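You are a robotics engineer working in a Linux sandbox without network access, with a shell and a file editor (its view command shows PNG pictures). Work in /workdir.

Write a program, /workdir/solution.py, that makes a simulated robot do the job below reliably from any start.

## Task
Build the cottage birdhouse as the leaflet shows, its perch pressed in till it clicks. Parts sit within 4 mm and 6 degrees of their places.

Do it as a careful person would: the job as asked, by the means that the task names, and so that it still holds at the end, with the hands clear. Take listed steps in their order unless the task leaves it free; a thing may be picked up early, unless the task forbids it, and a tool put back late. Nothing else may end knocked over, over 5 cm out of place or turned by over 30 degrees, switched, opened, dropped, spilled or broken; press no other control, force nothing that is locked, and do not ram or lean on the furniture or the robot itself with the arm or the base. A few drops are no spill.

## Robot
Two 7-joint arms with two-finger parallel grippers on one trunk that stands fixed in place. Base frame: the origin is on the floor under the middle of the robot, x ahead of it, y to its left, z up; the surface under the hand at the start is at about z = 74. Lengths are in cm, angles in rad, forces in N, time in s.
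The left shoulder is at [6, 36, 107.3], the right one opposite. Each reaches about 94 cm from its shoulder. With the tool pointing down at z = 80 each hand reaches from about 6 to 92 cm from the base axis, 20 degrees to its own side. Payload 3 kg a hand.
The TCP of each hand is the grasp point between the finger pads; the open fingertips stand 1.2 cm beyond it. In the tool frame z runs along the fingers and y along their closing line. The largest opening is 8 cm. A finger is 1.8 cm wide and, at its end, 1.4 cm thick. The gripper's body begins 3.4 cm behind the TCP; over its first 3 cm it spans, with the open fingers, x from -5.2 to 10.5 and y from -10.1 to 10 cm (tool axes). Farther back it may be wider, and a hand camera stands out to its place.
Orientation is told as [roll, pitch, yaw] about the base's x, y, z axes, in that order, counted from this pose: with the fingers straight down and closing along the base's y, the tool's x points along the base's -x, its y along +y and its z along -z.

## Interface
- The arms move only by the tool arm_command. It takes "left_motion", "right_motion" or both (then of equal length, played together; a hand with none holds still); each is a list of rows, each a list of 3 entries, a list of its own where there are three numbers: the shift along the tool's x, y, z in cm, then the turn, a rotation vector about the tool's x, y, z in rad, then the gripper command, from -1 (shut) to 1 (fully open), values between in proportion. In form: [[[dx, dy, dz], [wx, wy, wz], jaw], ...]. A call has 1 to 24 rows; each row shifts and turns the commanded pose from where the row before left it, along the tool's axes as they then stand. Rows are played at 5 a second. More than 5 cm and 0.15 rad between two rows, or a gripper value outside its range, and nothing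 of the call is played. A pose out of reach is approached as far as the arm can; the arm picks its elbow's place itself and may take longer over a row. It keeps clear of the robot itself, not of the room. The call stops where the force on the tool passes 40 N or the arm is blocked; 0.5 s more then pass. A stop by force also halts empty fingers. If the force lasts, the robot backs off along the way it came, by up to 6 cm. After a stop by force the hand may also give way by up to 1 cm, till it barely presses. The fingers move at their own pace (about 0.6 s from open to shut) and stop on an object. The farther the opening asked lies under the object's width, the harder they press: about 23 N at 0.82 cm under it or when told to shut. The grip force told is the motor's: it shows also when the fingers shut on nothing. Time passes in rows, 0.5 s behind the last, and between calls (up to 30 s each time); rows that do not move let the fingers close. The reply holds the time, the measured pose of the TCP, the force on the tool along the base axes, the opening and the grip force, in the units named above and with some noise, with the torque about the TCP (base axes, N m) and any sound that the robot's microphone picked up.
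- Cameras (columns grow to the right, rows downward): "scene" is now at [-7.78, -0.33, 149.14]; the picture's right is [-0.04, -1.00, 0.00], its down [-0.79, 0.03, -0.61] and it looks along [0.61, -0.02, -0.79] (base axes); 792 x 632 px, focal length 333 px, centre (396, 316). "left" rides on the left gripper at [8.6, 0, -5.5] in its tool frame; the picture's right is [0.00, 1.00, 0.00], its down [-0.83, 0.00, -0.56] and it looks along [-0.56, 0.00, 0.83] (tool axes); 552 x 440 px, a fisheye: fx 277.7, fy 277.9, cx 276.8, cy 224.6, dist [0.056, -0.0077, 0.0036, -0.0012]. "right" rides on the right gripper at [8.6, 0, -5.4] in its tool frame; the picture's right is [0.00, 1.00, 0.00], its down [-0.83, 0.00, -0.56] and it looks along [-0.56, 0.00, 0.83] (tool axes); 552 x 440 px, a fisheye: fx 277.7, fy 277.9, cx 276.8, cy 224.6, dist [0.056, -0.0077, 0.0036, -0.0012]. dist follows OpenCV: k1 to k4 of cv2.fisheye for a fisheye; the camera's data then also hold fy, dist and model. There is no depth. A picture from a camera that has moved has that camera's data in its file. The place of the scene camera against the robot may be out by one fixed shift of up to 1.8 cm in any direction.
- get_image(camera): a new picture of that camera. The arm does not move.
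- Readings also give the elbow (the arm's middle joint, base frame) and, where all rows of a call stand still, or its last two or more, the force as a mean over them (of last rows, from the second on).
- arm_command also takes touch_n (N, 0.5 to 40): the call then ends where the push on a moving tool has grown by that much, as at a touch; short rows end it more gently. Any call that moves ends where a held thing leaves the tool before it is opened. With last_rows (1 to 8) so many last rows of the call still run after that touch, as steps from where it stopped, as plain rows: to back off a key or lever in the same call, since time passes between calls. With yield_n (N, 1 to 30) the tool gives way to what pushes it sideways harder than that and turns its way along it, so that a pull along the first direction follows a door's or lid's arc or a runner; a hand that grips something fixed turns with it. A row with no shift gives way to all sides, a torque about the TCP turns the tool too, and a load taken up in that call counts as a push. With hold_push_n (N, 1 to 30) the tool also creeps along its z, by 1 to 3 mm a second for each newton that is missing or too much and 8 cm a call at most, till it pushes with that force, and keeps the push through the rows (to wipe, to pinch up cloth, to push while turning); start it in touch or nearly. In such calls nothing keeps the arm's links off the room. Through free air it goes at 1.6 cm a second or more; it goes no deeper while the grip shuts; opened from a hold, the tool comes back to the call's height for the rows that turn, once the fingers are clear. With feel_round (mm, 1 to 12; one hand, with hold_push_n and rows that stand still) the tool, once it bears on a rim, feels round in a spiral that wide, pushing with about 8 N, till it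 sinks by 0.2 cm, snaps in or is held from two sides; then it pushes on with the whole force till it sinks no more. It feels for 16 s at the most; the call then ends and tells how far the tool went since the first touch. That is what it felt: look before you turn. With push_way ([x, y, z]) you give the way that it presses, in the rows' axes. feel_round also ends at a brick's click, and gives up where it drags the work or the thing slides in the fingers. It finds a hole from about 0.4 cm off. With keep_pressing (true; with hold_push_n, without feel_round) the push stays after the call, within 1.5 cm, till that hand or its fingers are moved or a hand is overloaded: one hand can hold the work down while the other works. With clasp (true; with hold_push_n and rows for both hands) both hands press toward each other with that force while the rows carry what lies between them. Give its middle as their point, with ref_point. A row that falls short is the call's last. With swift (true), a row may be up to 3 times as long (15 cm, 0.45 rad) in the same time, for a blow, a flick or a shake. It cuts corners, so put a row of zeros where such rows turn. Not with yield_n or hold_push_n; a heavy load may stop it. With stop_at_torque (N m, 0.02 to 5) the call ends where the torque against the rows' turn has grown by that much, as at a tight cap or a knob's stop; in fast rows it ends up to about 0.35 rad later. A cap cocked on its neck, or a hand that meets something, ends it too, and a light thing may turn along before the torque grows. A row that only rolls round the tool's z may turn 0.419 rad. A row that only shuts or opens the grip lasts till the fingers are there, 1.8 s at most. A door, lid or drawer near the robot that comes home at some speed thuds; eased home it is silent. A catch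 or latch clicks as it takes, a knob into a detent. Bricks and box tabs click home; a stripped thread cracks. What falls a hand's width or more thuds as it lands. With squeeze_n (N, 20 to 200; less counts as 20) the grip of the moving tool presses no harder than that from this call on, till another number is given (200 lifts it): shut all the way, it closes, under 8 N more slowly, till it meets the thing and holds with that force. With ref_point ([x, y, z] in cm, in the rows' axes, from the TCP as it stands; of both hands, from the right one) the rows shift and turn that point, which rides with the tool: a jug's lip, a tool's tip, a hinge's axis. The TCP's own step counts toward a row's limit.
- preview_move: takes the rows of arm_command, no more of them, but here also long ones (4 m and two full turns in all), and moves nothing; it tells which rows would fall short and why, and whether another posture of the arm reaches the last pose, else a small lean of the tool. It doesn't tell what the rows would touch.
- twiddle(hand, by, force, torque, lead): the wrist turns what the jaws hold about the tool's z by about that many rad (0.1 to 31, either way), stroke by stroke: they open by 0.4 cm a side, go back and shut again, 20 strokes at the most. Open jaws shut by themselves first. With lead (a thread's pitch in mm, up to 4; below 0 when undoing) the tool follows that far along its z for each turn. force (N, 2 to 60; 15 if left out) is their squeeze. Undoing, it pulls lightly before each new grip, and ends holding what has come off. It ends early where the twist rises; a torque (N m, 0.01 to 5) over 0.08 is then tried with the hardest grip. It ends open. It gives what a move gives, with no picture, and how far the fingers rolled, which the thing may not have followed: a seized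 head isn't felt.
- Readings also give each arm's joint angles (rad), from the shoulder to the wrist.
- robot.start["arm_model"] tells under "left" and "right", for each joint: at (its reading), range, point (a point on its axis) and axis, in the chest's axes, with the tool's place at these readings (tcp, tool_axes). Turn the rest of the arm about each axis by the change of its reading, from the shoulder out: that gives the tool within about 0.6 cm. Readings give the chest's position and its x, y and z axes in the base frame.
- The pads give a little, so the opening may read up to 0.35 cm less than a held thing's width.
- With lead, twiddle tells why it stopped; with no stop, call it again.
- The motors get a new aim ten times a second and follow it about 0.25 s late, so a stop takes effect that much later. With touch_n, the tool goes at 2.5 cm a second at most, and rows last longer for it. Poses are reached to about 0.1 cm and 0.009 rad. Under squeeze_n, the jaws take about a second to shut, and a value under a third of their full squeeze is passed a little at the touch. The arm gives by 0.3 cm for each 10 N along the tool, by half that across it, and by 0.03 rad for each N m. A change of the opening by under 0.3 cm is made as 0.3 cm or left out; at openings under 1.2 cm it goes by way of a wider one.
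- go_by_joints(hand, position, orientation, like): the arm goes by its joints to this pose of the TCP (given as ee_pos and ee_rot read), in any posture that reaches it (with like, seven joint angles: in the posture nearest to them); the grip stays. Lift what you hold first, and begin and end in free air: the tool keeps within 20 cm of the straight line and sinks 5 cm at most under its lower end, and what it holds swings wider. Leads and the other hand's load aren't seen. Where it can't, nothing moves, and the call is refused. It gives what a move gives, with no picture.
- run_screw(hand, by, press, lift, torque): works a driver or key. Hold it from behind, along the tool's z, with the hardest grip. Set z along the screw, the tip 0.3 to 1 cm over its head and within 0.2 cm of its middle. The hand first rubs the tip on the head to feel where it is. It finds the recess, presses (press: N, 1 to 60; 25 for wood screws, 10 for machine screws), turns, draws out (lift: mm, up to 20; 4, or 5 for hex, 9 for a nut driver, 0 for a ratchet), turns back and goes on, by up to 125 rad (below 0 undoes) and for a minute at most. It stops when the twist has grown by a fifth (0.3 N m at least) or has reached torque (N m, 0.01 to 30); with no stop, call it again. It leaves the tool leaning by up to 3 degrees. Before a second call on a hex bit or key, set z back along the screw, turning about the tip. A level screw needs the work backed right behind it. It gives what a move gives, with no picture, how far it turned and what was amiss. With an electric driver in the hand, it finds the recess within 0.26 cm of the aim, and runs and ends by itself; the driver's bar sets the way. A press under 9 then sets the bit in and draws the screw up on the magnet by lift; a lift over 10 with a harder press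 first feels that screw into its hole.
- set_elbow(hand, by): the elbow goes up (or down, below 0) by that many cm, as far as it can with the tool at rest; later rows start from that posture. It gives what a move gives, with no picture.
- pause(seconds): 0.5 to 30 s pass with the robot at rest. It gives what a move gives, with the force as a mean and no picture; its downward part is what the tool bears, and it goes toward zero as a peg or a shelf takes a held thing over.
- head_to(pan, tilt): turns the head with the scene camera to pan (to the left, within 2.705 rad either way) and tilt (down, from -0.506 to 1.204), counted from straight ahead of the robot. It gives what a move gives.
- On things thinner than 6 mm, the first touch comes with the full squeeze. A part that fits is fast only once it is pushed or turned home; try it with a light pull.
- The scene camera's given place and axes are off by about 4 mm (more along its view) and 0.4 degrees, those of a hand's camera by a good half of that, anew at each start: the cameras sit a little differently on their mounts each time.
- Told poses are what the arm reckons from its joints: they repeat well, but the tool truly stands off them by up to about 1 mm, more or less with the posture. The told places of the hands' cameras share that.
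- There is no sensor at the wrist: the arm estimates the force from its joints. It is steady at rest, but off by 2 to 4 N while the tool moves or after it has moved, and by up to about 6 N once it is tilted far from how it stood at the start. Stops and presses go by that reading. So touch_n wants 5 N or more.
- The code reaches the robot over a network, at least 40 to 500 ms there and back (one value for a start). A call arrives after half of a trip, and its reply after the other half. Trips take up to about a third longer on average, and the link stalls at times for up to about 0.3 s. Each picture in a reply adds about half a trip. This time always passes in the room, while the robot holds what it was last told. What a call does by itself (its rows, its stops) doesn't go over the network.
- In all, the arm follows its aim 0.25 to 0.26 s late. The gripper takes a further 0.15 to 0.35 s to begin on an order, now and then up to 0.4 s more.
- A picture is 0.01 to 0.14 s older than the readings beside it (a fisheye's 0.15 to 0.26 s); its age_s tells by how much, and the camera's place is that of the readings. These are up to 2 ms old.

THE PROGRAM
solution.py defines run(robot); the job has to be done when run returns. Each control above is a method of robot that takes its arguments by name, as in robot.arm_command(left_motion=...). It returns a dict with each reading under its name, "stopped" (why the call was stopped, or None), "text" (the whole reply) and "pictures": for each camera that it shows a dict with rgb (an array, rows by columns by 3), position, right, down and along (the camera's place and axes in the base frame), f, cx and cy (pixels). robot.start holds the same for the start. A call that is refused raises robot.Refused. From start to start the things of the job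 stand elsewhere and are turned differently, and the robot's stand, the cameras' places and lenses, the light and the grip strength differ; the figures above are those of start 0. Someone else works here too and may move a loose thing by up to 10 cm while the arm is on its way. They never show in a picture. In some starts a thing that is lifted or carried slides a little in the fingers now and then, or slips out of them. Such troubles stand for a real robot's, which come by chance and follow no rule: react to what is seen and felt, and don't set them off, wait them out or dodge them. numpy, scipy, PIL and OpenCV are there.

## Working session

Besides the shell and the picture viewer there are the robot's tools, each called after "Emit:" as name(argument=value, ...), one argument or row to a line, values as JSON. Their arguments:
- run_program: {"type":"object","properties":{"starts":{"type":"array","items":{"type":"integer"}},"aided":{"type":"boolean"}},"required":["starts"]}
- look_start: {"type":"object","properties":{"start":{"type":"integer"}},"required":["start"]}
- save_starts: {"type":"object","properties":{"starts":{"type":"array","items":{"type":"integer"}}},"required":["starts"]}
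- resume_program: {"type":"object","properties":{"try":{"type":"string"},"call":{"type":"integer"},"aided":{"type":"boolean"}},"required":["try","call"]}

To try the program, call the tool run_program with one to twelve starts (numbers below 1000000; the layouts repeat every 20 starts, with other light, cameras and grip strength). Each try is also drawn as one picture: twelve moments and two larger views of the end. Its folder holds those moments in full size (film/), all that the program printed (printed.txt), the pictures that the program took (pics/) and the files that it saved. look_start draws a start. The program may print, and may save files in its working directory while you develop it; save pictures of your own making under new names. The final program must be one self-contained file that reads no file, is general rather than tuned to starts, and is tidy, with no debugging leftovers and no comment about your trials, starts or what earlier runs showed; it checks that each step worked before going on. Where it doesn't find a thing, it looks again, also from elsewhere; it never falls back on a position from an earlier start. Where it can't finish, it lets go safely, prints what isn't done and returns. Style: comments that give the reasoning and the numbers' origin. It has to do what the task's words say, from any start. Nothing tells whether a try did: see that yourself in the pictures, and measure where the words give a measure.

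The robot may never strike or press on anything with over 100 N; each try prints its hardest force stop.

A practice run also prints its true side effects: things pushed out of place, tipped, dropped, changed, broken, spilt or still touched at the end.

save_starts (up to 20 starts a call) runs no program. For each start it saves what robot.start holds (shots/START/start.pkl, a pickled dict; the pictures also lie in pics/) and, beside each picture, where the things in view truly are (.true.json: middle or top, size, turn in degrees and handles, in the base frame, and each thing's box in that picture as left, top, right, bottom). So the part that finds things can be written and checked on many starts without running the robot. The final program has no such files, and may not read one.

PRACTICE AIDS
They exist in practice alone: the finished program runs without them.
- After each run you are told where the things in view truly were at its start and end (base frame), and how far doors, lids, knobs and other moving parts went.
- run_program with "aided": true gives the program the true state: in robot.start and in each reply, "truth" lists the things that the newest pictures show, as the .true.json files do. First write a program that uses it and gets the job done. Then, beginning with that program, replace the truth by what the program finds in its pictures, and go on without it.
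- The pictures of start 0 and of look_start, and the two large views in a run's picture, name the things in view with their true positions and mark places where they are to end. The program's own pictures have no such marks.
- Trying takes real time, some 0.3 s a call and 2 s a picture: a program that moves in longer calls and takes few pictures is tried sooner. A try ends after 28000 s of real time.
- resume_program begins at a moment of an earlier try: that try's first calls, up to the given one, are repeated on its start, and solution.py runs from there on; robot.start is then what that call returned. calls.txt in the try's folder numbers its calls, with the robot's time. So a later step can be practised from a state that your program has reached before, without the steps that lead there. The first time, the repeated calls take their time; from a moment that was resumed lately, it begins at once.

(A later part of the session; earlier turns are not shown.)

```bash
cd /workdir && cat src/70_hands.py
```

```text
# ------------------------------------------------------------------------------------------------- handling things

# Where a part does not go in at the measured place, it is tried there once more and then round it, on a grid about as
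# fine as the joint's play. The first number counts along the camera's line of sight, where the measurement is least sure.
NUDGES = 0.09 * np.array([(0, 0)] + sorted(itertools.product(range(-3, 4), range(-2, 3)),
                                           key=lambda n: np.hypot(n[0], 1.3 * n[1]))[:23])
# A way to bring a thing somewhere: its cost, the posture to set out in, the grasp, and the tool's two poses.
Plan = collections.namedtuple('Plan', 'cost home grasp pick place')


def from_above(shape, pose, grasp):
    """The tool poses for a grasp of a shape at `pose`, as far as they lean by less than 70 degrees."""
    return [tool for tool in (pose @ T @ grasp.tool for T in shape.turns) if tool[2, 2] < -0.34]


def between_pads(way, tool):
    """The direction nearest to `way` in which the hand can go without its pads brushing what stands between them."""
    return unit(way - tool[:3, 1] * (way @ tool[:3, 1]))


class Hands(Bench):
    """Picking things up, laying them down and putting them into their seats."""

    def __init__(self, robot):
        super().__init__(robot)
        self.failures = []                   # tool poses that did not work out; others are tried before them

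    def options(self, arm, thing, pose, grasp, way=Z):
        """Yields (cost, tool pose) for each clear way to have the hand on a thing at `pose`, coming from `way`."""
        blocks = [other for other in self.things if other is not thing and (other is self.base or other.shape.stock)]
        jaws = fingers(grasp.opening)
        for tool in sorted(from_above(thing.shape, pose, grasp), key=lambda T: abs(heading(T))):
            # The fingertips may all but touch the table, the base and the racks; all else is given some room.
            if carry(tool, jaws.corners)[:, 2].min() < TABLE + 0.04 or any(
                    gap(body, tool, block.shape, block.pose, least) < least
                    for block in blocks for body, least in ((jaws, 0.04), (HAND, 0.3))):
                continue
            room = min(self.room(arm, shift(*(k * between_pads(way, tool))) @ tool, grasp.opening, [thing, *blocks], 1.5)
                       for k in (0, 2.5, 7))
            costs = []
            for home in range(len(arm.homes)) if room > 0.25 else ():
                q = arm.posture(tool, home)
                if q is not None and self.arm_room(arm, q) > 1:
                    costs.append(np.sum((q - arm.homes[home]) ** 2) / 4 + (home > 0) + arm.chain.strain(q))
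                    if arm.chain.strain(q) < 1:
                        break
            if costs:
                failures = sum(np.less(apart(tool, T), (2.0, 0.3)).all() for T in self.failures)
                yield min(costs) + 3 * (1.5 - room + failures), tool

    def plan(self, arm, thing, targets, grasps, way=Z):
        """The best way to bring a thing to one of the targets, or None."""
        pairs, plans = [], []
        for grasp in grasps:
            picks = list(itertools.islice(self.options(arm, thing, thing.pose, grasp), 5))
            places = [option for target in targets if picks
                      for option in itertools.islice(self.options(arm, thing, target, grasp, way), 5)]
            pairs += [(grasp.cost + a + b, grasp, pick, place) for a, pick in picks for b, place in places]
        for cost, grasp, pick, place in sorted(pairs, key=lambda pair: pair[0])[:12]:
            for home in range(len(arm.homes)):
                q = arm.posture(pick, home)
                if q is None or any(plan.cost <= cost + 0.3 * home for plan in plans):
                    continue
                arch = arm.arch(q, pick, place, max(pick[2, 3], place[2, 3]) + 8)
                if self.arm_room(arm, q) > 1 and self.way(arm, arm.homes[home], arm.lookout, raised(pick, 7), grasp.opening):
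                    # Without a direct way to the place, it can go by its lookout.
                    strain = arch.strain if arch and self.arm_room(arm, arch.joints) > 1 else 6
                    plans.append(Plan(cost + 0.3 * home + max(strain, arm.chain.strain(q)), home, grasp, pick, place))
        return min(plans, key=lambda plan: plan.cost, default=None)

    def seize(self, arm, thing, targets, grasps, way=Z):
        """Takes hold of a thing. Its `goal` is then the pose, of the targets and their equals, that the grip is meant for."""
        if not arm.calibrated:
            self.calibrate(arm)
        for _ in range(5):
            plan = self.plan(arm, thing, targets, grasps, way)
            if plan is None:
                raise OutOfReach(f'there is no way to take the {thing.name}')
            _, home, grasp, pick, place = plan
            dbg('plan', thing.name, arm.side, round(plan.cost, 1), home, pick[:3, 3], round(heading(pick) / DEG), round(heading(place) / DEG))  #dbg
            self.park(arm, home)
            grip, expected = inv(thing.pose) @ pick, thing.pose
            self.failures.append(pick)
            self.travel(arm, shift(*(7 * between_pads(Z, pick))) @ pick, grasp.opening)
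            # Only a thing that was seen just now, from straight above, and found where it should be, is reached for.
            if self.relocate(arm, thing) and np.less(apart(thing.pose, expected), (1.0, 0.15)).all():
                break
            self.failures.pop()
        else:
            raise Trouble(f'the {thing.name} does not stay put')
        # A part that leans in its rack is gripped as if it stood straight; the pads then straighten it.
        pick = upright(thing.pose, thing.holder.pose @ thing.seat if thing.holder else levelled(thing.shape, thing.pose)) @ grip
        arm.settle(shift(*(5 * between_pads(Z, pick))) @ pick)
        if arm.glide(pick, 0.6, touch_n=8):  # the fingertips may meet the table a little early; on the thing they stop higher
            grip = grip @ inv(pick) @ arm.pose
        if apart(arm.pose, pick)[0] > 0.6:
            raise Lost(thing.holder or thing) if thing.holder is not self.base else Trouble('the fingers met something')
        arm.grip(0)
        dbg('width', thing.name, arm.reading('grip_width'), arm.reading('force'), arm.reading('grip_force'))  #dbg
        if not -0.45 < arm.opening - grasp.width < 0.25:
            arm.grip(grasp.opening)
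            raise Trouble(f'the jaws missed the {thing.name}')
        self.failures.pop()
        thing.origin = thing.pose
        thing.local = thing.seat = inv(grip)
        thing.holder, thing.goal, arm.load, arm.width = arm, place @ inv(grip), thing, arm.opening

    def fetch(self, arm, thing, targets, grasps, way=Z):
        self.seize(arm, thing, targets, grasps, way)
        arm.go(raised(arm.aim, 1.0 if thing is self.base else 2.5), 0.6)   # the racks' slots are up to 1.6 deep

    def release(self, arm, way=Z, length=6.0):
        """Opens by 5 mm a side, which disturbs no neighbour, and draws back. What it held is left on the base."""
        if arm.load:
            arm.load.put(arm.load.pose, self.base)
            arm.load = None
        arm.grip(arm.width + 1.0)
        arm.go(shift(*(length * way)) @ arm.aim, 1.5)

    def move(self, thing, targets):
        """Lays a thing down elsewhere on the table, with the nearer arm that can."""
        grasps = thing.shape.handles or thing.shape.grasps
        for arm in sorted(self.arms, key=lambda arm: -arm.sign * (thing.middle[1] - 10)):
            self.park(self.partner(arm))
            self.park(arm)
            if self.plan(arm, thing, targets, grasps):
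                self.fetch(arm, thing, targets, grasps)
                self.lay_down(arm, thing.goal)
                self.relocate(arm, thing)
                return
        raise OutOfReach(f'there is no way to move the {thing.name}')

    def lay_down(self, arm, pose):
        """Lowers the held thing to a pose on the table till it is felt to touch, and lets go of it there."""
        thing = arm.load
        self.travel(arm, raised(pose, 1.5) @ inv(thing.local))
        arm.feel(-Z, 1.6, 0.2, 7)
        arm.load = None
        thing.put(pose)
        self.release(arm)

    def follow_slide(self, view, thing):
        """Notes if a held part has slid or turned in the fingers. Its edges run close together, so that a fit catches
        on the wrong ones; it is therefore begun at every 3 mm of the way down, as far as the pads would still hold it."""
        def best(starts, spread, reaches=(6, 4, 2, 2)):
            fits = [self.measure([view], {thing: spread}, reaches)[thing] for thing.local in starts]
            return max(fits, key=lambda fit: fit[0])

        down, pads = unit(-view.tool[2, :3] * (1, 0, 1)), fingers(round(view.arm.opening - 0.6, 1))
        starts = [shift(*slide) @ thing.seat for slide in [0.3 * X, -0.3 * X, *np.outer(np.arange(-0.6, 3.1, 0.3), down)]]
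        starts = [thing.seat] + [T for T in starts if gap(pads, np.eye(4), thing.shape, T, 1) < 0]
        kept, slid = best(starts[:1], HELD), best(starts, SLID)
        # One picture tells depth poorly, so by chance alone a freer fit finds more of the edges. That is taken off.
        if thing.shape is FINCH:             # held at two round ends, it readily pitches by up to 8 degrees
            chance = 0.08
            turned = best([turn(thing.seat[:3, 1], angle) @ T for angle in (0, 0.1, -0.1) for T in starts], PITCHED, (9, 5, 3, 2))
        else:
            chance = 0.19
            turned = best([turn(Y, angle) @ slid[1] for angle in (0, 0.12, -0.12, 0.24, -0.24)], TURNED, (14, 9, 5, 3, 2))
        gains = [kept[0], slid[0] - chance, turned[0] - 1.7 * chance]
        _DBG['slide'] = gains, slid[1] @ inv(thing.seat), turned[1] @ inv(thing.seat)  #dbg
        np.argmax(gains) and dbg('slid', np.round(gains, 2), (slid[1] @ inv(thing.seat))[:3, 3].round(2), rotvec(turned[1] @ inv(thing.seat)).round(2))  #dbg
        thing.local = thing.seat = [thing.seat, slid[1], turned[1]][np.argmax(gains)]

    def sight(self, arm, also=()):
        """Measures the held part and the base in one picture, so that the camera's own errors cancel."""
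        view, thing = arm.look(), arm.load
        self.follow_slide(view, thing)
        self.base.local = levelled(BASE, self.base.local)
        for other in also:
            other.local = other.seat
        fits = self.measure([view], {self.base: LYING, **dict.fromkeys(also, KNOWN)}, (14, 9, 5, 3, 2))
        self.base.local = levelled(BASE, fits[self.base][1])
        fits = self.measure([view], {thing: HELD, self.base: LYING, **dict.fromkeys(also, SEATED)}, (4, 3, 2, 2))
        if max(fits[other][0] for other in (self.base, *also)) < 0.4:
            raise Lost(self.base)
        if fits[thing][0] < 0.25:
            raise Trouble(f'the {thing.name} does not sit in the fingers as it should')
        for other, (support, local) in fits.items():
            if support > 0.3 or other is self.base:
                other.local = local
        return view

    def line_up(self, arm, seat, tip, height, way, also=()):
        """Brings the held part's `tip` to `height` over where it enters. `seat` gives the part's aim in the room."""
        thing = arm.load
        for attempt in range(5):
            view = self.sight(arm, also=also)
            want, have = shift(*(height * way)) @ seat(), view.tool @ thing.local
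            error = carry(want, tip) - carry(have, tip)
            askew = rotvec(want @ inv(have))
            dbg('line_up', error.round(3), askew.round(3))  #dbg
            across = np.linalg.norm(np.cross(error, way))
            if np.linalg.norm(askew) > 0.012 and attempt < 2:
                arm.settle(want @ inv(thing.local))
                continue
            if across > 0.025 or abs(error @ way) > 0.1:
                arm.glide(shift(*error) @ arm.aim, 0.8)
            if across < 0.15:
                return
        raise Trouble(f'the {thing.name} will not line up')

    def insert(self, arm, seat, depth, hosts=()):
        """Puts the held part down into its seat, which is `depth` deep. `hosts` are the parts that take it, if not the
        base: the two posts for a wall, the roof for the finch."""
        thing = arm.load
        tip = (0, 0, thing.shape.corners[:, 2].min())

        def aim():
            if len(hosts) != 2:
                return hosts[0].pose @ inv(hosts[0].seat) @ seat if hosts else self.base.pose @ seat
            a, b = (carry(post.pose, (0, 0, POST_TOP)) for post in hosts)
            yaw = yaw_of(self.base.pose @ seat)
            return flat(*(a + b)[:2] / 2, self.base.pose[2, 3], yaw + wrap(np.arctan2(*(b - a)[1::-1]) - yaw, np.pi))

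        self.travel(arm, raised(self.base.pose @ seat, depth + 3.2) @ inv(thing.local))   # it may have slid by 3 cm
        self.sight(arm, hosts)
        arm.settle(raised(aim(), depth + 0.4) @ inv(thing.local))
        # Each push is long enough to meet the seat's floor, even if the part is 4 mm higher than it seems.
        first = min(depth, 1.6) + 0.4
        # The camera sees the finch nearly from the level of its peg, which makes its distance twice as unsure.
        ahead = unit((carry(arm.aim @ CAMERA, (0, 0, 0)) - thing.middle) * (1, 1, 0))
        for nudge in NUDGES @ [ahead * (-2 if thing.shape is FINCH else 1), np.cross(Z, ahead)]:
            self.line_up(arm, lambda: shift(*nudge) @ aim(), tip, depth + 0.4, Z, hosts)
            top = arm.aim[2, 3]
            left = arm.feel(-Z, first + 0.4, 0.12, 7) - 0.4
            if left < 0.55 and depth > first:                      # a wall has found its grooves, and goes on faster
                left = arm.feel(-Z, depth + 0.4 - first + left - 0.7, 0.4, 8)
                left = arm.feel(-Z, 0.7 + left + 0.4, 0.12, 7) - 0.4
            dbg('left', round(left, 2), arm.reading('force'))  #dbg
            if left < 0.55:
                break
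            arm.go(raised(arm.aim, top - arm.aim[2, 3]), 0.5)
        else:
            raise Trouble(f'the {thing.name} does not go in')
        self.release(arm)
        dbg('rel', (inv(seat) @ thing.local)[:3, 3])  #dbg

    def check_seat(self, arm, thing, seat):
        """Looks, also from farther up, whether a part that has left the hand sits in its seat."""
        thing.local = thing.seat = seat
        for height in (0, 5):
            arm.go(raised(arm.aim, height), 2.0, slack=1.5)
            if thing in self.locate(arm.look(), thing):
                return
        raise Lost(thing, 'is not seen in its seat')
```

```bash
cd /workdir && cat src/60_bench.py
```

```text
# ----------------------------------------------------------------------------------------- knowing where things are

# How far a thing may be from where it is thought to be: a shift and a turn along the axes of what carries it.
LYING = (0.3, 0.3, 0.03, 0.002, 0.002, 0.03)           # on the table, it can only slide and turn
HELD = (0.05, 0.03, 0.03, 0.008, 0.005, 0.008)         # between the pads, it sits much as it was gripped,
SLID = (0.08, 0.03, 0.15, 0.008, 0.005, 0.008)         # unless it has slid along them
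TURNED = (0.3, 0.03, 0.3, 0.008, 0.04, 0.008)          # or has turned about their closing line
PITCHED = (0.15, 0.15, 0.15, 0.06, 0.02, 0.06)         # or, if it is round, about another axis
SEATED = (0.05, 0.05, 0.03, 0.003, 0.003, 0.04)         # in its seat, it has only the joint's play
RACKED = (0.06, 0.04, 0.02, 0.025, 0.005, 0.008)       # the racks' slots let a part lean
TUMBLED = (0.4, 0.4, 0.4, 0.1, 0.1, 0.1)               # after a fall, it may lean any way
KNOWN = (1e-4,) * 6


class Bench:
    """The two arms, and what is known of the things on the table."""

    def __init__(self, robot):
        self.robot, self.things = robot, []
        self.left, self.right = self.arms = Arm(robot, 'left'), Arm(robot, 'right')
        self.base = self.table = None
        self.head_shift = np.zeros(3)        # correction of the scene camera's told place

    def every(self, shape):
        return [thing for thing in self.things if thing.shape is shape]

    def partner(self, arm):
        return self.left if arm is self.right else self.right

    def riders(self, holder):
        return [thing for thing in self.things if thing.holder is holder]

    def overview(self):
        view = View(self.robot.get_image(camera='scene')['pictures']['scene'])
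        view.pose = shift(*self.head_shift) @ view.pose
        view.screens = [(shape, arm.pose) for arm in self.arms for shape in (HAND, fingers(arm.opening))]
        return view

    def lookouts(self):
        """Sets of views of the table: first from the side, then with each hand farther in and out."""
        for arm in self.arms:
            self.park(arm)
        yield [self.overview(), self.left.look(), self.right.look()]
        for arm, x, y in ((self.right, 48, -12), (self.right, 66, -30), (self.left, 52, 15), (self.right, 44, -55)):
            self.travel(arm, tool_at((x, y, 107), 0, 25 * DEG))
            view = arm.look()
            self.park(arm)
            yield [view]

    def survey(self):
        """Finds everything on the table: roughly at first, and again when the base's true place is known."""
        self.things, self.base = [], None
        self.take_stock()
        self.calibrate(self.left if self.base.middle[1] > 10 else self.right)
        self.things = [self.base]
        self.take_stock()

    def take_stock(self):
        """Finds what is not known yet. Large things go first, so that their colours can't pass for small ones."""
        missing = [shape for shape in (BASE, ROOF, WALL_RACK, POST_RACK, FENCE_RACK, LEAFLET, CAKE, FINCH, PLUG, PERCH)
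                   if not self.every(shape)]
        for views in self.lookouts():
            if len(views) > 1:
                self.set_head_right(*views)
            for shape in list(missing):
                pose = find(shape, self.searches(views, self.things))
                if pose is not None:
                    missing.remove(shape)
                    thing = Thing(shape, pose)
                    self.things += [thing] + [Thing(part, T, thing) for part, T in shape.stock]
            if not set(missing) - {LEAFLET}:
                self.base = self.every(BASE)[0]
                return
        raise Trouble('not found: ' + ', '.join(shape.name for shape in missing))

    def set_head_right(self, scene, *hands):
        """The scene camera may be 2 cm off its told place. The base, as the hands have seen it, shows by how much."""
        self.table = Search(scene).table()
        pose = self.base.pose if self.base else find(BASE, self.searches(hands, ()))
        if pose is not None:
            x, support = align([(scene, BASE, scene.screens)], lambda x: [inv(shift(*x) @ scene.pose) @ pose], [1, 1, 1],
                               (10, 8, 5, 3, 2))
            if support[0] > 0.6:
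                self.head_shift, scene.pose = self.head_shift + x, shift(*x) @ scene.pose
                self.table = Search(scene).table()

    def measure(self, views, spreads, reaches=(6, 4, 2, 2)):
        """Fits things to views; `spreads` maps each to how far off it may be. What rides on a thing goes with it.
        Returns for each the share of its edges that the two best views bear out, and its new pose in its holder."""
        things = list(spreads)
        frames = [np.eye(4) if thing.holder in self.arms else
                  shift(*carry(thing.local, (0, 0, 0) if thing.holder else thing.shape.middle)) for thing in things]

        def local(thing, x):
            if thing not in spreads:
                return thing.local
            k = things.index(thing)
            return frames[k] @ step(x[6 * k:6 * k + 6]) @ inv(frames[k]) @ thing.local

        def pose(thing, x, view):
            if thing.holder in self.arms:
                return (view.tool if thing.holder is view.arm else thing.holder.pose) @ local(thing, x)
            return local(thing, x) if thing.holder is None else pose(thing.holder, x, view) @ local(thing, x)

        def screens(thing, view):
            eye, still = view.pose[:3, 3], np.zeros(6 * len(things))
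            far = np.linalg.norm(thing.middle - eye) + thing.shape.radius
            # The ends of a held part show between the pads, so these get no margin on their inner sides.
            jaws = [(fingers(round(view.arm.opening + 0.4, 1)), view.tool)] if thing.holder is view.arm and view.arm else []
            return jaws + view.screens[len(jaws):] + [(other.shape, pose(other, still, view)) for other in self.things if other is not thing
                                   and np.linalg.norm(other.middle - eye) - other.shape.radius < far]

        pairs = list(itertools.product(things, views))
        x, support = align([(view, thing.shape, screens(thing, view)) for thing, view in pairs],
                           lambda x: [inv(view.pose) @ pose(thing, x, view) for thing, view in pairs],
                           np.concatenate(list(spreads.values())), reaches)
        support = np.sort(support.reshape(len(things), -1))[:, -2:].mean(axis=1)
        len(things) > 1 and dbg('fit', getattr(views[0], 'n', ''), *[f'| {t.name} {s:.2f} ' + ' '.join('%.2f' % v for v in x[6 * k:6 * k + 3]) + ' r ' + ' '.join('%d' % (1e3 * v) for v in x[6 * k + 3:6 * k + 6]) for k, (t, s) in enumerate(zip(things, support)) if spreads[t] is not KNOWN and (k < 2 or len(things) < 5 or s < .6)])  #dbg
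        return {thing: (support[k], local(thing, x)) for k, thing in enumerate(things)}

    def searches(self, views, known, anywhere=False):
        """The views, ready for a search by colours that leaves out what the `known` things hide."""
        for view in views:
            view.search = view.search or Search(view, self.table)
            view.search.reopen([(thing.shape, thing.pose) for thing in known], anywhere)
        return [view.search for view in views]

    def lookalikes(self, thing):
        """The other things whose colours could pass for this one's."""
        def tints(shape):
            return {'wood' if colour in ('cork', 'rack') else colour for colour, _ in shape.patches[:2 - bool(shape.stock)]}
        return [other for other in self.things
                if other is not thing and (other.shape is LEAFLET or tints(other.shape) & tints(thing.shape))]

    def identify(self, thing, views):
        """Seeks a thing however it lies. Returns the support of its edges, the agreement of its colours, and its pose."""
        searches, fits = self.searches(views, self.lookalikes(thing)), [(0, 0, 0, None)]
        before = thing.local, thing.holder
        # It may as well have dropped back to where it came from, or to where it was going.
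        for guess in find_fallen(thing.shape, searches) + [T for T in (thing.origin, thing.goal) if T is not None]:
            for T in [np.eye(4)] + thing.shape.mistakes:
                thing.put(guess @ T)
                pose = levelled(thing.shape, self.measure(views, {thing: TUMBLED}, (8, 5, 3, 2))[thing][1])
                thing.put(pose)
                support, pose = self.measure(views, {thing: LYING}, (3, 2))[thing]
                colours = agreement(thing.shape, searches, pose, np.eye(4))
                fits.append((support + colours + 0.1 * (not leans(thing.shape, pose)), support, colours, pose))
        thing.local, thing.holder = before
        _DBG['fits'] = fits  #dbg
        return max(fits, key=lambda fit: fit[0])[1:]

    def locate(self, view, thing, bar=0.6):
        """Measures a thing together with what it stands in, or what stands in it: first as one, then each part for
        itself. Returns those of them that the picture shows; the thing's edges and colours have to reach `bar` for that."""
        whole = thing.holder or thing
        riders, before = self.riders(whole), whole.local
        turns = [np.eye(4)] + whole.shape.mistakes * (whole is not self.base)   # of the base, too little is seen for that
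        starts = [levelled(whole.shape, before @ T) for T in turns]
        if whole is not self.base or not riders:                   # a silhouette leads from farther off than the edges do
            middle = shift(*carry(starts[0], whole.shape.middle))
            _, place, rest = climb(whole.shape, self.searches([view], self.lookalikes(whole), True), middle,
                                   inv(middle) @ starts[0], (0, 1, 5))
            if apart(place, middle)[0] < 2.6:                      # at half a rack's pitch, one part may pass for the next
                starts += [levelled(whole.shape, place @ rest @ T) for T in turns]

        def colours(thing):
            return agreement(thing.shape, self.searches([view], self.lookalikes(thing), True), thing.pose, np.eye(4))

        for rider in riders:
            rider.local = rider.seat
        tries = []
        for whole.local in starts:
            fits = self.measure([view], {whole: LYING, **dict.fromkeys(riders, KNOWN)}, (12, 8, 5, 3, 2))
            whole.local = fits[whole][1]
            tries.append((np.mean([support for support, _ in fits.values()]) + 2 * colours(whole), fits))
        fits = max(tries, key=lambda t: t[0])[1]
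        whole.local = fits[whole][1]
        if riders:
            play = SEATED if whole is self.base else RACKED
            fits = self.measure([view], {whole: LYING, **dict.fromkeys(riders, play)}, (10, 6, 3, 2, 2))
            whole.local = fits[whole][1]
        if whole.shape.stock and thing is not whole:               # its top may lean farther than one fit reaches
            for lean in (0.03, -0.03):
                thing.local = thing.seat @ turn(X, lean)
                fits[thing] = max(fits[thing], self.measure([view], {thing: RACKED})[thing], key=lambda fit: fit[0])
        thing.local = fits[thing][1]
        # A part that is there shows at least 0.7 of its edges; its empty seat may show 0.4 of them, but not its colour.
        shown = {other: fits[other][0] > 0.5 for other in fits}
        shown[thing] = fits[thing][0] + min(0.4 * colours(thing), 0.3) > bar
        dbg('locate', getattr(view, 'n', ''), thing.name, round(fits[thing][0], 2), round(colours(thing), 2), np.round([t[0] for t in tries], 2), shown[thing])  #dbg
        for rider in riders:
            rider.local = fits[rider][1] if shown[rider] else rider.seat
        if not any(shown.values()):
            whole.local = before
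        elif whole.shape.turns is ANY_TURN:                        # the turn of a round thing can't be seen
            whole.local = whole.local @ turn(Z, -yaw_of(inv(before) @ whole.local))
        return [other for other in fits if shown[other]]

    def relocate(self, arm, thing):
        """Measures a thing; if it isn't where it was, it is sought. Tells whether it was found at the first look.
        A fit that has caught on the wrong edges reaches up to 0.8, so a thing that isn't plain to see is sought once."""
        whole = thing.holder or thing
        doubtful = whole is not self.base or not self.riders(whole)
        seen = self.locate(arm.look(), thing, 0.88 if doubtful and not whole.sought else 0.6)
        if thing not in seen:
            self.seek(thing if seen and (whole.sought or not doubtful) else whole)
        else:
            whole.sought = False
        return thing in seen

    def circle(self, arm, point, stations):
        """Views of a point from those of the stations, given as (yaw, lean, distance), that the hand can get to."""
        views = []
        for yaw, lean, distance in stations:
            for extra in (0, 5, 10):
                T = arm.eye_on(point, distance + extra, -arm.sign * yaw * DEG, lean * DEG)
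                if arm.posture(T) is not None and min(self.room(arm, T), self.arm_room(arm, arm.posture(T))) > 2.5:
                    self.travel(arm, T)
                    views.append(arm.look())
                    break
        return views

    def close_views(self, thing):
        """Views of where a thing is thought to be, from far enough to clear it however it stands."""
        views, point = [], np.r_[thing.middle[:2], TABLE + 2]
        for arm in sorted(self.arms, key=lambda arm: -arm.sign * (point[1] - 5)):
            if len(views) < 2 and not arm.load:
                self.park(self.partner(arm))
                if not arm.calibrated and thing is not self.base:
                    self.calibrate(arm)
                views += self.circle(arm, point, ((0, 25, 30), (-55, 0, 30), (55, 0, 30), (130, 10, 30)))
        return views

    def seek(self, thing):
        """Finds a thing that has fallen or been moved: round where it was last, or else anywhere on the table."""
        thing.put(flat(*thing.pose[:2, 3], 0, yaw_of(thing.pose)) @ thing.shape.rests[0])
        thing.lost = True
        for views in itertools.chain([self.close_views(thing)], self.lookouts()):
            for again in (True, False):
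                support, colours, pose = self.identify(thing, views) if views else (0, 0, None)
                dbg('seek', thing.name, [getattr(v, 'n', '') for v in views], round(support, 2), round(colours, 2), None if pose is None else (carry(pose, thing.shape.middle).round(1), pose[2, :3].round(2), levelled(thing.shape, pose) is not pose))  #dbg
                if colours < 0.3:
                    break
                thing.put(pose)
                if support > 0.5 and sum(np.linalg.norm(view.pose[:3, 3] - thing.middle) < 42 for view in views) > 1:
                    thing.lost, thing.sought = False, True
                    return
                views = self.close_views(thing) if again else []
        raise Lost(thing, 'is not to be found')

    def calibrate(self, arm):
        """Finds the true place of a hand's camera from views of the base that it takes from all sides. If the base is
        out of its reach as yet, the told place has to do for the time being."""
        views = self.circle(arm, self.base.pose[:3, 3].copy(), (
            (0, 10, 36), (0, 25, 22), (60, 15, 22), (120, 15, 22), (170, 0, 28), (-60, 15, 22), (-90, -10, 28), (0, 0, 23)))
        if len(views) > 2:
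            if not self.locate(views[0], self.base):
                raise Lost(self.base)
            pose = levelled(BASE, self.base.pose)
            others = [(thing.shape, thing.pose) for thing in self.things if thing is not self.base]
            x, support = align([(view, BASE, view.screens + others) for view in views],
                               lambda x: [inv(view.pose @ step(x[6:])) @ pose @ step(x[:6]) for view in views],
                               (0.5, 0.5, 0.1, 0.002, 0.002, 0.03) + (0.3,) * 3 + (0.006,) * 3, (12, 8, 5, 3, 2, 2))
            dbg('calib', arm.side, x.round(3), support.round(2))  #dbg
            if np.median(support) < 0.6:
                raise Lost(self.base, f'does not agree with the views of the {arm.side} camera')
            self.base.local, arm.mount, arm.calibrated = pose @ step(x[:6]), arm.mount @ step(x[6:]), True
        self.park(arm)

    # ----------------------------------------------------------------------------------------------- moving about

    def obstacles(self, arm, spared=()):
        return [(t.shape, t.pose) for t in self.things if t not in spared and arm not in (t.holder, t.carrier)] + [
            (HAND, self.partner(arm).aim)]

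    def headroom(self, points):
        """How far points are from the table's top and from the porch's wall, which is 18 to 20 cm to its right."""
        return np.minimum(points[:, 2] - TABLE, points[:, 1] - (-70 if self.table is None else self.table[0, 1] - 16))

    def room(self, arm, tool, opening=None, spared=(), limit=3.0):
        """The least gap between the hand at `tool`, with what it holds, and all but the `spared` things."""
        bodies = [(HAND, tool), (fingers(arm.opening if opening is None else opening), tool)]
        if arm.load:
            bodies += [(t.shape, tool @ inv(arm.pose) @ t.pose) for t in [arm.load] + self.riders(arm.load)]
        return min(self.headroom(carry(tool, HAND.corners)).min(),
                   *(gap(*body, *other, limit) for other in self.obstacles(arm, spared) for body in bodies))

    def arm_room(self, arm, joints, limit=3.0):
        """The same for wrist and forearm at these joint angles."""
        balls, radii, other = arm.chain.balls(joints), Chain.BALLS[:, 2], self.partner(arm)
        post = np.hypot(*(balls - other.chain.shoulder).T[:2])     # the robot stops 22 cm short of the other arm's root
        gaps = [(cdist(carry(pose, shape.skin), balls) - radii).min() for shape, pose in self.obstacles(arm)
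                if (cdist([carry(pose, shape.middle)], balls) - radii).min() < shape.radius + limit]
        return min(limit, (self.headroom(balls) - radii).min(), post.min() - 22, *gaps,
                   (cdist(other.chain.balls(other.joints), balls) - radii - radii[:, None]).min())

    def way(self, arm, joints, start, goal, opening=None):
        """The lowest arch that clears everything by 2 cm, or a higher one if that spares the joints; else None."""
        best = None
        # Between a high and a low pose the way slopes, down to 8 cm over the low one. The arm reaches farther there.
        low, high = sorted([start[2, 3], goal[2, 3]])
        for height in np.arange(min(high, low + 8), 124, 2.0):
            arch = arm.arch(joints, start, goal, height)
            if arch and (best is None or arch.strain < best.strain - 0.6) and self.room(arm, arch.path[0], opening) > 2 \
                    and all(self.room(arm, T, opening) > 2 and self.arm_room(arm, q) > 1.5 for T, q in arch.crossing):
                best = arch
                if best.strain < 2:
                    break
        return best

    def follow(self, arm, arch, goal, opening=None):
        arm.go(arch.path[0], slack=1.5)
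        if opening is not None:
            arm.set_jaws(opening)
        for T in arch.path[1:]:
            arm.go(T, slack=1.5)
        arm.go(goal)
        dbg('joints', (arm.joints - arch.joints).round(2), round(arch.strain, 2)) if np.abs(arm.joints - arch.joints).max() > .25 else 0  #dbg

    def travel(self, arm, goal, opening=None):
        """Goes up, across and down to `goal`; if need be by way of the lookout, where it can change its posture."""
        arch = self.way(arm, arm.joints, arm.aim, goal, opening)
        if (arch is None or arch.strain > 3.6) and not (arm.load and arm.load is self.base):
            ways = [self.way(arm, q, arm.lookout, goal, opening) for q in arm.homes]
            strains = [way.strain if way else np.inf for way in ways]
            if min(strains) < (arch.strain - 1 if arch else np.inf):
                dbg('detour', arch and arch.strain, strains)  #dbg
                self.park(arm, int(np.argmin(strains)))
                arch = self.way(arm, arm.joints, arm.aim, goal, opening)
        if arch is None:
            raise Trouble(f'there is no clear way for the {arm.side} hand')
        self.follow(arm, arch, goal, opening)

    def park(self, arm, home=0):
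        """Takes a hand to its lookout. Turning to and fro lets the elbow wander, so that is set right there, too."""
        if max(apart(arm.aim, arm.lookout)) > 0.2:
            arch = self.way(arm, arm.joints, arm.aim, arm.lookout)
            try:
                if arch:
                    self.follow(arm, arch, arm.lookout)
            except Lost:
                raise
            except Trouble:
                arch = None
            if arch is None:                 # no straight way leads out of this posture, but one by the joints does
                arm.glide(arm.lifted(arm.aim, 112), 2.0, touch_n=10)
        if max(apart(arm.aim, arm.lookout)) > 0.2 or np.abs(arm.joints - arm.homes[home]).max() > 0.2:
            arm.go_home(home)
```

```bash
cd /workdir && cat src/20_kit.py; cat dev/t19.py; cat /tmp/d.py; cat dev/dry.sh
```

```text
# -------------------------------------------------------------------------------------------------------- the kit
# All sizes were measured in close pictures of the parts.

FRONT = turn(X, 90 * DEG)                    # a face that looks along -y, with its outline in x and z
SLOPE = np.tan(40 * DEG)                     # pitch of the gables and the roof
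HALF_TURNS, QUARTER_TURNS, ANY_TURN = ([turn(Z, 2 * np.pi * k / n) for k in range(n)] for n in (2, 4, 12))

# The base, about the middle of its top. Its front, with the cake and the fences, is toward -y.
HOUSE = shift(0, 2.5, 0)                     # middle of the house and of the nest's hole
CAKE_HOLE = shift(0, -7.7, 0)
SOCKETS = [shift(x, y, 0) for y in (7.5, -2.5) for x in (5.5, -5.5)]
SLOTS = [shift(x, -8.3, 0) for x in (6.0, -6.0)]
BASE = Shape('base', [box(-10, 10, -10.3, 10.3, -BLOCK, 0)], marks=[
    (np.eye(4), rectangle(20, 20.6), 'G', 1), (HOUSE, ring(2.29, 48), 'G', -1), (CAKE_HOLE, ring(1.59, 36), 'G', -1),
    *[(T, rectangle(1.3, 1.3), 'G', -1) for T in SOCKETS], *[(T, rectangle(6.1, 0.7), 'G', -1) for T in SLOTS]],
    colour='green')
# It is too wide for the jaws, so they reach into its two round holes and hold the wood between them.
BASE.grasps = [Grasp(tool_at((0, -3.05, 0.05), yaw), 6.56, 7.9) for yaw in (0, np.pi)]

# The cake and the plug, about the middle of their feet. The fingertips stay above the depth of their holes.
WELL = 1.4


def stub(radius):
    """A cylinder 3 cm high with chamfers of 1 mm."""
    return [np.vstack([prism(ring(radius), 0.1, 2.9), prism(ring(radius - 0.1), 0, 3)])]


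CAKE = Shape('seed cake', stub(1.5), 'yellow warm', [(shift(z=3), ring(1.12), 'white', 1)], turns=ANY_TURN, spacing=0.15)
CAKE.patches = [('yellow', [prism(ring(1.5, 12), 0, 3)]), ('seed', [prism(ring(1.3, 12), 2.9, 3)])]
CAKE.grasps = [Grasp(tool_at((0, 0, 2.85), 0), 3.0, 4.6)]
PLUG = Shape('nest plug', stub(2.2), 'warm', [(shift(z=3), ring(1.92), 'R', -1)], turns=ANY_TURN)
PLUG.patches = [('cork', [prism(ring(2.2, 12), 0, 3)]), ('peat', [prism(ring(1.8, 12), 2.9, 3)])]
PLUG.grasps = [Grasp(tool_at((0, 0, 2.85), 0), 4.4, 6.0)]

# A post, about the middle of its shoulder: a core that runs on as the tenon, and four ribs with grooves between.
POST_TOP, TENON = 10.6, 1.2
POST = Shape('corner post', [box(-0.6, 0.6, -0.6, 0.6, -TENON, POST_TOP)] + [
    box(0.35 * x, 1.1 * x, 0.35 * y, 1.1 * y, 0, POST_TOP) for x in (-1, 1) for y in (-1, 1)],
    'white', colour='white', turns=QUARTER_TURNS)
POST.grasps = [Grasp(tool_at((0, 0, POST_TOP - 1.5), 0), 2.2, 3.6)]

# The walls, about the middle of their feet, with their faces toward -y and +y.
PEAK = 16.2


def wall(half, *top):
    """A wall's plate, from half its width and the right half of its top. Its lower corners are chamfered."""
    side = [(half - 0.2, 0), (half, 0.2), *top]
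    return plate(side + [(-x, z) for x, z in side], -0.3, 0.3)


GABLE_PLATE = wall(4.85, (4.85, PEAK - 4.85 * SLOPE), (0, PEAK))
GABLE = Shape('gable wall', [GABLE_PLATE], 'blue', colour='blue', turns=HALF_TURNS)
GABLE.grasps = [Grasp(tool_at((0, 0, PEAK - 2.1), 0), 0.6, 2.6)]
BOSS = shift(0, -1.2, 6.0)                   # mouth of the perch's hole, in the boss on the entrance wall
ENTRANCE = Shape('entrance wall', [GABLE_PLATE, carry(BOSS, plate(ring(1.0, 20), 0, 1.0))], ['blue', 'R'],
                 [(BOSS @ FRONT, ring(0.35, 12), 'R', -1)])
ENTRANCE.patches = [('blue', [GABLE_PLATE])]
ENTRANCE.grasps = [Grasp(T @ GABLE.grasps[0].tool, 0.6, 2.6) for T in HALF_TURNS]
WINDOW = Shape('window wall', [wall(4.35, (4.35, 11))], 'blue', colour='blue', turns=HALF_TURNS)
# Next to the taller entrance wall in the rack, the hand's body has to lie along the slope of that wall's gable.
WINDOW.grasps = [Grasp(tool_at((0, 0, 9.7), 0), 0.6, 2.6),
                 Grasp(tool_at((-2.2, 0, 10.9), 0, -40 * DEG), 0.6, 2.6, cost=2),
                 Grasp(tool_at((2.2, 0, 10.9), 0, 40 * DEG), 0.6, 2.6, cost=4)]

# A fence, likewise. Held by its edges it faces the camera; the lean keeps the hand's body off the perch, and
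# the inner finger stays 3 mm above the cake.
SLOT_DEPTH = 1.4
PICKET = np.array([(-0.525, 1.8), (0.525, 1.8), (0.525, 5.1), (0, 5.7), (-0.525, 5.1)])
FENCE = Shape('picket fence', [plate(PICKET + (x, 0), -0.3, 0.3) for x in (-2.475, -0.825, 0.825, 2.475)] + [
    np.vstack([box(-3, 3, -0.3, 0.3, 0.1, 1.85), box(-3, 3, -0.2, 0.2, 0, 0.1)])], 'white', colour='white',
    turns=HALF_TURNS, extras=[box(-2.9, 2.9, -0.15, 0.15, 3.8, 4.5)], spacing=0.2)
FENCE.grasps = [Grasp(tool_at((0, 0, 4.8), 90 * DEG, -lean * DEG), 6.0, 7.2, cost=abs(lean - 20) / 5)
                for lean in (20, 28)]

# The perch, about the middle of its shoulder, with the tenon toward +y. It is eight-sided, and both its ends are
# chamfered. The hand has to lean back from the wall so that its camera clears the gable; the pads' lowest corners then
# come to 0.12 above the table.
PERCH_HALF, PERCH_TENON = 0.6, 0.8
PERCH = Shape('perch', [np.vstack([plate(ring(r, n), y0 + a, y1 - b), plate(ring(r - a - b, n), y0, y1)])
                        for r, n, y0, y1, a, b in ((0.65, 8, -3.8, 0, 0.16, 0), (0.35, 16, -0.1, PERCH_TENON, 0, 0.15))],
              'R warm dark', colour='wood', spacing=0.15)
PERCH.grasps = [Grasp(tool_at((0, -2.4, 1.0), -90 * DEG, 45 * DEG), 1.2, 2.8)]
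# Just to move it, the hand comes straight down; near its own root the arm reaches the table only with a leaning hand.
# Each lean is given with the TCP's height over the table that leaves 0.15 under the pads, and with its cost.
LEANS = [(0, 1.35, 0), (25 * DEG, 1.6, 2), (-25 * DEG, 1.6, 2)]
PERCH.handles = [Grasp(tool_at((0, y, height - PERCH_HALF), (yaw + half) * DEG, lean), width, width + 1.5, cost + extra)
                 for half in (0, 180) for lean, height, extra in LEANS
                 for y, yaw, width, cost in ((-1.9, 90, 1.2, 0), (-1.5, 0, 4.6, 2))]

# The roof, about the hole in the top of its ridge, which runs along y.
ROOF_HIGH, ROOF_THICK = 10.0, 2.65           # from the ridge's top to the eaves, and to the top of the hollow under it
RIDGE = box(-0.9, 0.9, -7.5, 7.5, -2.45, 0)
SLABS = [plate([(0, -ROOF_THICK), (8.45 * s, -ROOF_HIGH), (8.9 * s, -9.45), (0, -1.7)], -7.5, 7.5) for s in (-1, 1)]
ROOF = Shape('roof', [RIDGE, *SLABS], ['white', 'red', 'red'], [(np.eye(4), ring(0.35, 12), 'G', -1)], turns=HALF_TURNS)
ROOF.patches = [('red', SLABS), ('white', [RIDGE])]
ROOF.grasps = [Grasp(tool_at((0, 0, -0.6), 90 * DEG), 1.8, 3.4)]

# The finch, about the foot of its collar, with its head toward +x and its peg toward -z.
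PEG = 1.3
FINCH_BODY = [ellipsoid((0, 0, 1.85), (1.78, 1.04, 1.22)), ellipsoid((1.35, 0, 3.35), (0.82, 0.82, 0.82)),
              ellipsoid((-2.05, 0, 2.65), (1.0, 0.45, 0.36))]
FINCH = Shape('finch', FINCH_BODY + [prism(ring(0.7, 16), 0, 0.8), prism(ring(0.3, 12), -PEG, 0.1)],
              ['yellow unblue'] * 3 + ['R unblue'] * 2, spacing=0.15)
FINCH.patches = [('yellow', FINCH_BODY)]
# It lies on a flank and is held from head to tail, at its longest: the jaws squeeze it out if they are 5 mm off that.
# A hand that leans toward its back by 45 degrees has it upright when it leans the other way.
ON_FLANK = [turn(X, roll * DEG) for roll in (90, -90)]
FINCH.grasps = [Grasp(shift(-0.35, 0, 2.45) @ inv(T) @ tool_at((0, -0.2 * side, 0.7), -90 * side * DEG, 45 * DEG), 4.75, 6.4)
                for T, side in zip(ON_FLANK, (1, -1))]
# If it has come to rest on breast and peg, it is held by its flanks, and the hand halves that tilt.
ON_BREAST = turn(Y, 63 * DEG)
FINCH.grasps.append(Grasp(tool_at((0, 0, 1.95), 0, -32 * DEG), 1.8, 3.4))
# Just to move it, it may also be held from peg to back.
FINCH.handles = [Grasp(shift(*point) @ inv(T) @ tool_at((0, 0, height - 0.9), (yaw + half) * DEG, lean), width, width + 1.6,
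                       cost + extra)
                 for half in (0, 180) for lean, height, extra in LEANS for point, turns, yaw, width, cost in (
                     ((-0.35, 0, 2.45), ON_FLANK, 90, 4.75, 0), ((-0.1, 0, 1.15), ON_FLANK, 0, 4.9, 2),
                     ((-0.2, 0, 2.1), [ON_BREAST], 0, 1.8, 0)) for T in turns]
# Once it stands on the ridge it is turned from above, by its flanks.
FINCH_TWIST = [Grasp(tool_at((0, 0, 2.3), yaw), 1.8, 3.4) for yaw in (0, np.pi)]

# The room that the finished house takes up, in the base's frame.
HOUSE_SPACE = Shape('house', [BASE.corners, box(-9, 9, -9, 10, 0, 19)])

FINCH.rests = [raised(T, TABLE + 0.9) for T in ON_FLANK] + [raised(ON_BREAST, TABLE + 1.1)]
BASE.mistakes = QUARTER_TURNS[1:]
FINCH.mistakes = [about((0, 0, 1.85), turn(axis, np.pi)) for axis in (X, Y, Z)]
PERCH.mistakes = [about((0, y, 0), turn(Z, np.pi)) for y in (-1.2, -1.5, -1.8)] + [shift(y=0.6), shift(y=-0.6)]
CAKE.mistakes = PLUG.mistakes = [about((0, 0, 1.5), turn(Y, np.pi))]
POST.mistakes = [about((0, 0, POST_TOP / 2), turn(Y, np.pi))]
for part, tumbles in ((CAKE, (2 * Y, 4 * Y)), (PLUG, (2 * Y, 4 * Y)), (POST, (2 * Y, 4 * Y)), (FENCE, (2 * X, 2 * Y)),
                      (WINDOW, (2 * X, 2 * Y, 4 * Y)), (GABLE, (2 * X, 2 * Y)), (ENTRANCE, (-2 * X, 2 * X, 2 * Y, -2 * Y))):
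    part.falls = [part.resting(turn(axis, 45 * DEG)) for axis in tumbles]


def rack(name, outline, stock):
    """A wooden rack, about its middle on the table, with the (shape, pose) of each part that stands in it."""
    block = box(*outline, 0, BLOCK)
    shape = Shape(name, [block], marks=[(shift(z=BLOCK), np.array(outline)[[[0, 2], [1, 2], [1, 3], [0, 3]]], 'R', 1)])
    shape.patches = [('rack', [block]), (stock[0][0].patches[0][0], [carry(T, part.corners) for part, T in stock])]
    shape.stock = stock
    return shape


POST_RACK = rack('rack of the posts', (-2.5, 2.5, -11.5, 11.5), [(POST, shift(0, y, 2.1)) for y in (-8.7, -2.9, 2.9, 8.7)])
WALL_RACK = rack('rack of the walls', (-6.1, 6.1, -11.5, 11.5), [
    (part, shift(0, y, 0.8)) for part, y in ((WINDOW, -9), (WINDOW, -3), (ENTRANCE, 3), (GABLE, 9))])
FENCE_RACK = rack('rack of the fences', (-4.15, 10.7, -4.75, 4.75), [(FENCE, shift(0, y, 0.6)) for y in (-2.6, 2.6)])

FENCE_RACK.mistakes = HALF_TURNS[1:]

# The leaflet faces the robot and leans back from its foot by 30 degrees. The table stands square to the robot.
LEAFLET = Shape('leaflet', [prism([(0, 0), (15, 0), (15, 27), (0, 0.5)], -21, 21)[:, [2, 0, 1]]], colour='white')
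LEAFLET.yaws = np.array([-100, -90, -80]) * DEG
TABLE_SIZE = (72, 126)

# The hand, in the tool's frame (z along the fingers): body, the box on one side, camera and its stalk, wrist.
HAND_SOLIDS = [np.vstack([box(-1.9, 1.9, -10.1, 10.1, -11.2, -3.4), box(-3.2, 3.2, -3.2, 3.2, -11.2, -9.0)]),
               box(-5.2, -2.5, -1.8, 1.8, -8.5, -4.8),
               plate([(7.4, -6.7), (9.7, -5.2), (11.4, -7.3), (9.2, -8.9)], -1.5, 1.5),
               plate([(2.5, -9.4), (8.5, -7.0), (8.5, -8.2), (2.5, -10.6)], -0.6, 0.6),
               prism(ring(5.0, 12), -26, -11.2)]
HAND, PALM = Shape('hand', HAND_SOLIDS), Shape('palm', HAND_SOLIDS[:1])


@functools.lru_cache(maxsize=None)
def fingers(opening):
    """Each finger is a straight end with the pad, and a root that slants outward."""
    end = box(-0.9, 0.9, 0, 1.4, -1.0, 1.2)
    root = np.vstack([box(-0.95, 0.95, 0.7, 1.5, -1.0, -0.9), box(-1.05, 1.05, 1.0, 2.65, -3.5, -3.0)])
    return Shape('fingers', [(s + [0, opening / 2, 0]) * [1, side, 1] for side in (-1, 1) for s in (end, root)])


def handles(shape, points, yaws, width, back, slant=45):
    """Ways to hold a shape only to move it: at each point from all round the closing line, square and at a `slant`, as
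    far as the hand's body clears it. The TCP stays `back` short of the point, which keeps the fingertips off the table."""
    tools = [tool_at(point, yaw * DEG, (side + lean) * DEG) @ shift(z=-back)
             for point in points for yaw in yaws for side in (0, 90, 180, 270) for lean in (0, slant)]
    return [Grasp(T, width, min(width + 1.6, 7.4)) for T in tools if gap(HAND, T, shape, np.eye(4), 1) > 0.3]


# A hand that leans first one way and then the other gives a thing a quarter turn. Close to the table it can lean toward
# its camera by 36 degrees only, so it leans the other way by 54.
CAKE.handles = CAKE.grasps + handles(CAKE, [(0, 0, 1.5)], [0], 3.0, 0.8, 54)
PLUG.handles = PLUG.grasps + handles(PLUG, [(0, 0, 1.5)], [0], 4.4, 0.8, 54)
POST.handles = handles(POST, [(0, 0, z) for z in (POST_TOP - 2, 6, 2)], [0], 2.2, 0.75)
FENCE.handles = FENCE.grasps + [grasp for back in (1.8, 1.0) for grasp in handles(FENCE, [(0, 0, 3.0)], [90], 6.0, back)]
FENCE.handles += handles(FENCE, [(0.825, 0, 3.6)], [0], 0.6, 0.5)
# Lying flat, it can also be held from its foot to the tip of a picket.
FENCE.handles += [Grasp(shift(0.825, 0, 2.85) @ turn(X, roll * DEG) @ tool_at((0, 0, 1.0), yaw), 5.7, 7.2, 2)
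                  for roll in (90, -90) for yaw in (0, np.pi)]
for part, half, eaves, yaws in ((WINDOW, 4.35, 11, [0]), (GABLE, 4.85, 12, [0]), (ENTRANCE, 4.85, 12, [0, 180])):
    rim = [(side * (half - 1.4), 0, z) for side in (-1, 1) for z in (eaves - 1.4, eaves / 2, 1.4)]
    part.handles = part.grasps + handles(part, rim, yaws, 0.6, 0)
# dry run in which each part (but the walls) has first been dropped at a random place
exec(open('/workdir/dev/t8.py').read().split("if __name__")[0])
def drop(j,task,rng):
    th=j.loose(task.shape)[0]; src=th.middle; sh=th.shape
    for _ in range(999):
        c=src+rng.choice([0,0,rng.uniform(),1])*(j.base.middle-src); R=sh.rests+sh.falls; i=rng.integers(len(R)); rest=R[i]
        h=BLOCK*(rng.uniform()<.15 and sh is not ROOF)
        T=flat(*(c[:2]+rng.normal(0,8,2)),h,rng.uniform(-3.2,3.2))@shift(*-carry(rest,sh.middle)[:2])@rest
        under=[t for t in j.things if (t is j.base or t.shape.stock) and gap(sh,raised(T,-.3),t.shape,t.pose,1)<0]
        if h and not (under and gap(Shape('p',[box(-.1,.1,-.1,.1,-.1,.1)]),shift(*carry(T,sh.middle)[:2],TABLE+1),under[0].shape,under[0].pose,1)<0): continue
        if j.fits(th,T,.1,under if h else ()) and all(gap(sh,T,t.shape,t.pose,.1)>=.1 for t in j.things if t is not th and t not in under): th.put(T); th.origin=T; return th,i,h
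def fuzz(k):
    rng=np.random.default_rng(k); j=offline(k%20); j.least=9; rig(j); res=[]
    with contextlib.redirect_stdout(io.StringIO()):
        for (name,act),task in zip(j.steps()[1:-1],[None]+STEPS):
            d=task and task.shape not in (GABLE,WINDOW,ENTRANCE) and drop(j,task,rng)
            if d: th=d[0]; snap=[(t.name,t.local,None if t.holder is None else j.things.index(t.holder)) for t in j.things]; seats=[t.seat for t in j.things]; m=th.middle
            t0=time.time()
            with contextlib.redirect_stdout(io.StringIO()) as out: ok=j.attempt(name,act,3)
            if d and (not ok or time.time()-t0>60):
                res.append(f'{k} {name} rest{d[1]} h{d[2]:.0f} {m[:2].round()} {time.time()-t0:.0f}s '+('ok ' if ok else '')+out.getvalue().split('\n')[0].split(': ')[-1][-30:])
                pickle.dump((snap,seats,j.table),open(f'/tmp/fz_{k}_{name.replace(" ","")}.pkl','wb'))
            if not ok:
                if not d: res.append(f'{k} {name} FAIL'); break
                for a in j.arms: a.load=None; a.go_home(0)
                th.holder,th.local,th.seat=j.base,task.seat,task.seat
    print(f'{k}:',*res,sep='\n  ',flush=True)
def load_fz(f):
    k=int(f.split('_')[1]); snap,seats,table=pickle.load(open(f,'rb')); j=offline(k%20)
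    j.things=[Thing(_SHAPES[n],T) for n,T,_ in snap]
    for t,(_,_,h),T in zip(j.things,snap,seats): t.holder=None if h is None else j.things[h]; t.seat=T
    j.base=j.every(BASE)[0]; j.least=9; rig(j); return j
if __name__=='__main__':
    for k in map(int,sys.argv[1:]): fuzz(k)
exec(open('/workdir/dev/t19.py').read().split("if __name__=='__main__':\n    for k in map(int,sys.argv[1:]): fuzz")[0])
def dbg(*a):
    if a[0]=='plan': print('  ',*a)
for f in sys.argv[1:]:
    j=load_fz(f'/tmp/fz_{f}.pkl'); name=f.split('_')[1]; i=[n.replace(' ','') for n,_ in j.steps()].index(name)-2; task=STEPS[i]
    th=[t for t in j.loose(task.shape) if not t.holder][0]; print(f,th.middle.round(1),th.pose[2,:3].round(1))
    sa=j.set_aside
    def s2(t,site,sa=sa):
        print('   set aside',t.middle.round(1),t.pose[2,:3].round(1)); sa(t,site)
    j.set_aside=s2
    print(j.attempt(name,lambda:j.fit(task),1),th.middle.round(1),th.pose[2,:3].round(1))
cd /workdir; A=${1:-0}; python3 dev/t8.py $(seq $A $((A+9))) > /tmp/a.txt 2>&1 & python3 dev/t8.py $(seq $((A+10)) $((A+19))) > /tmp/b.txt 2>&1; wait; cat /tmp/a.txt /tmp/b.txt | sed 's/picket //g; s/corner //g; s/there is //g; s/ wall//g; s/site //' | cut -c1-220
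```

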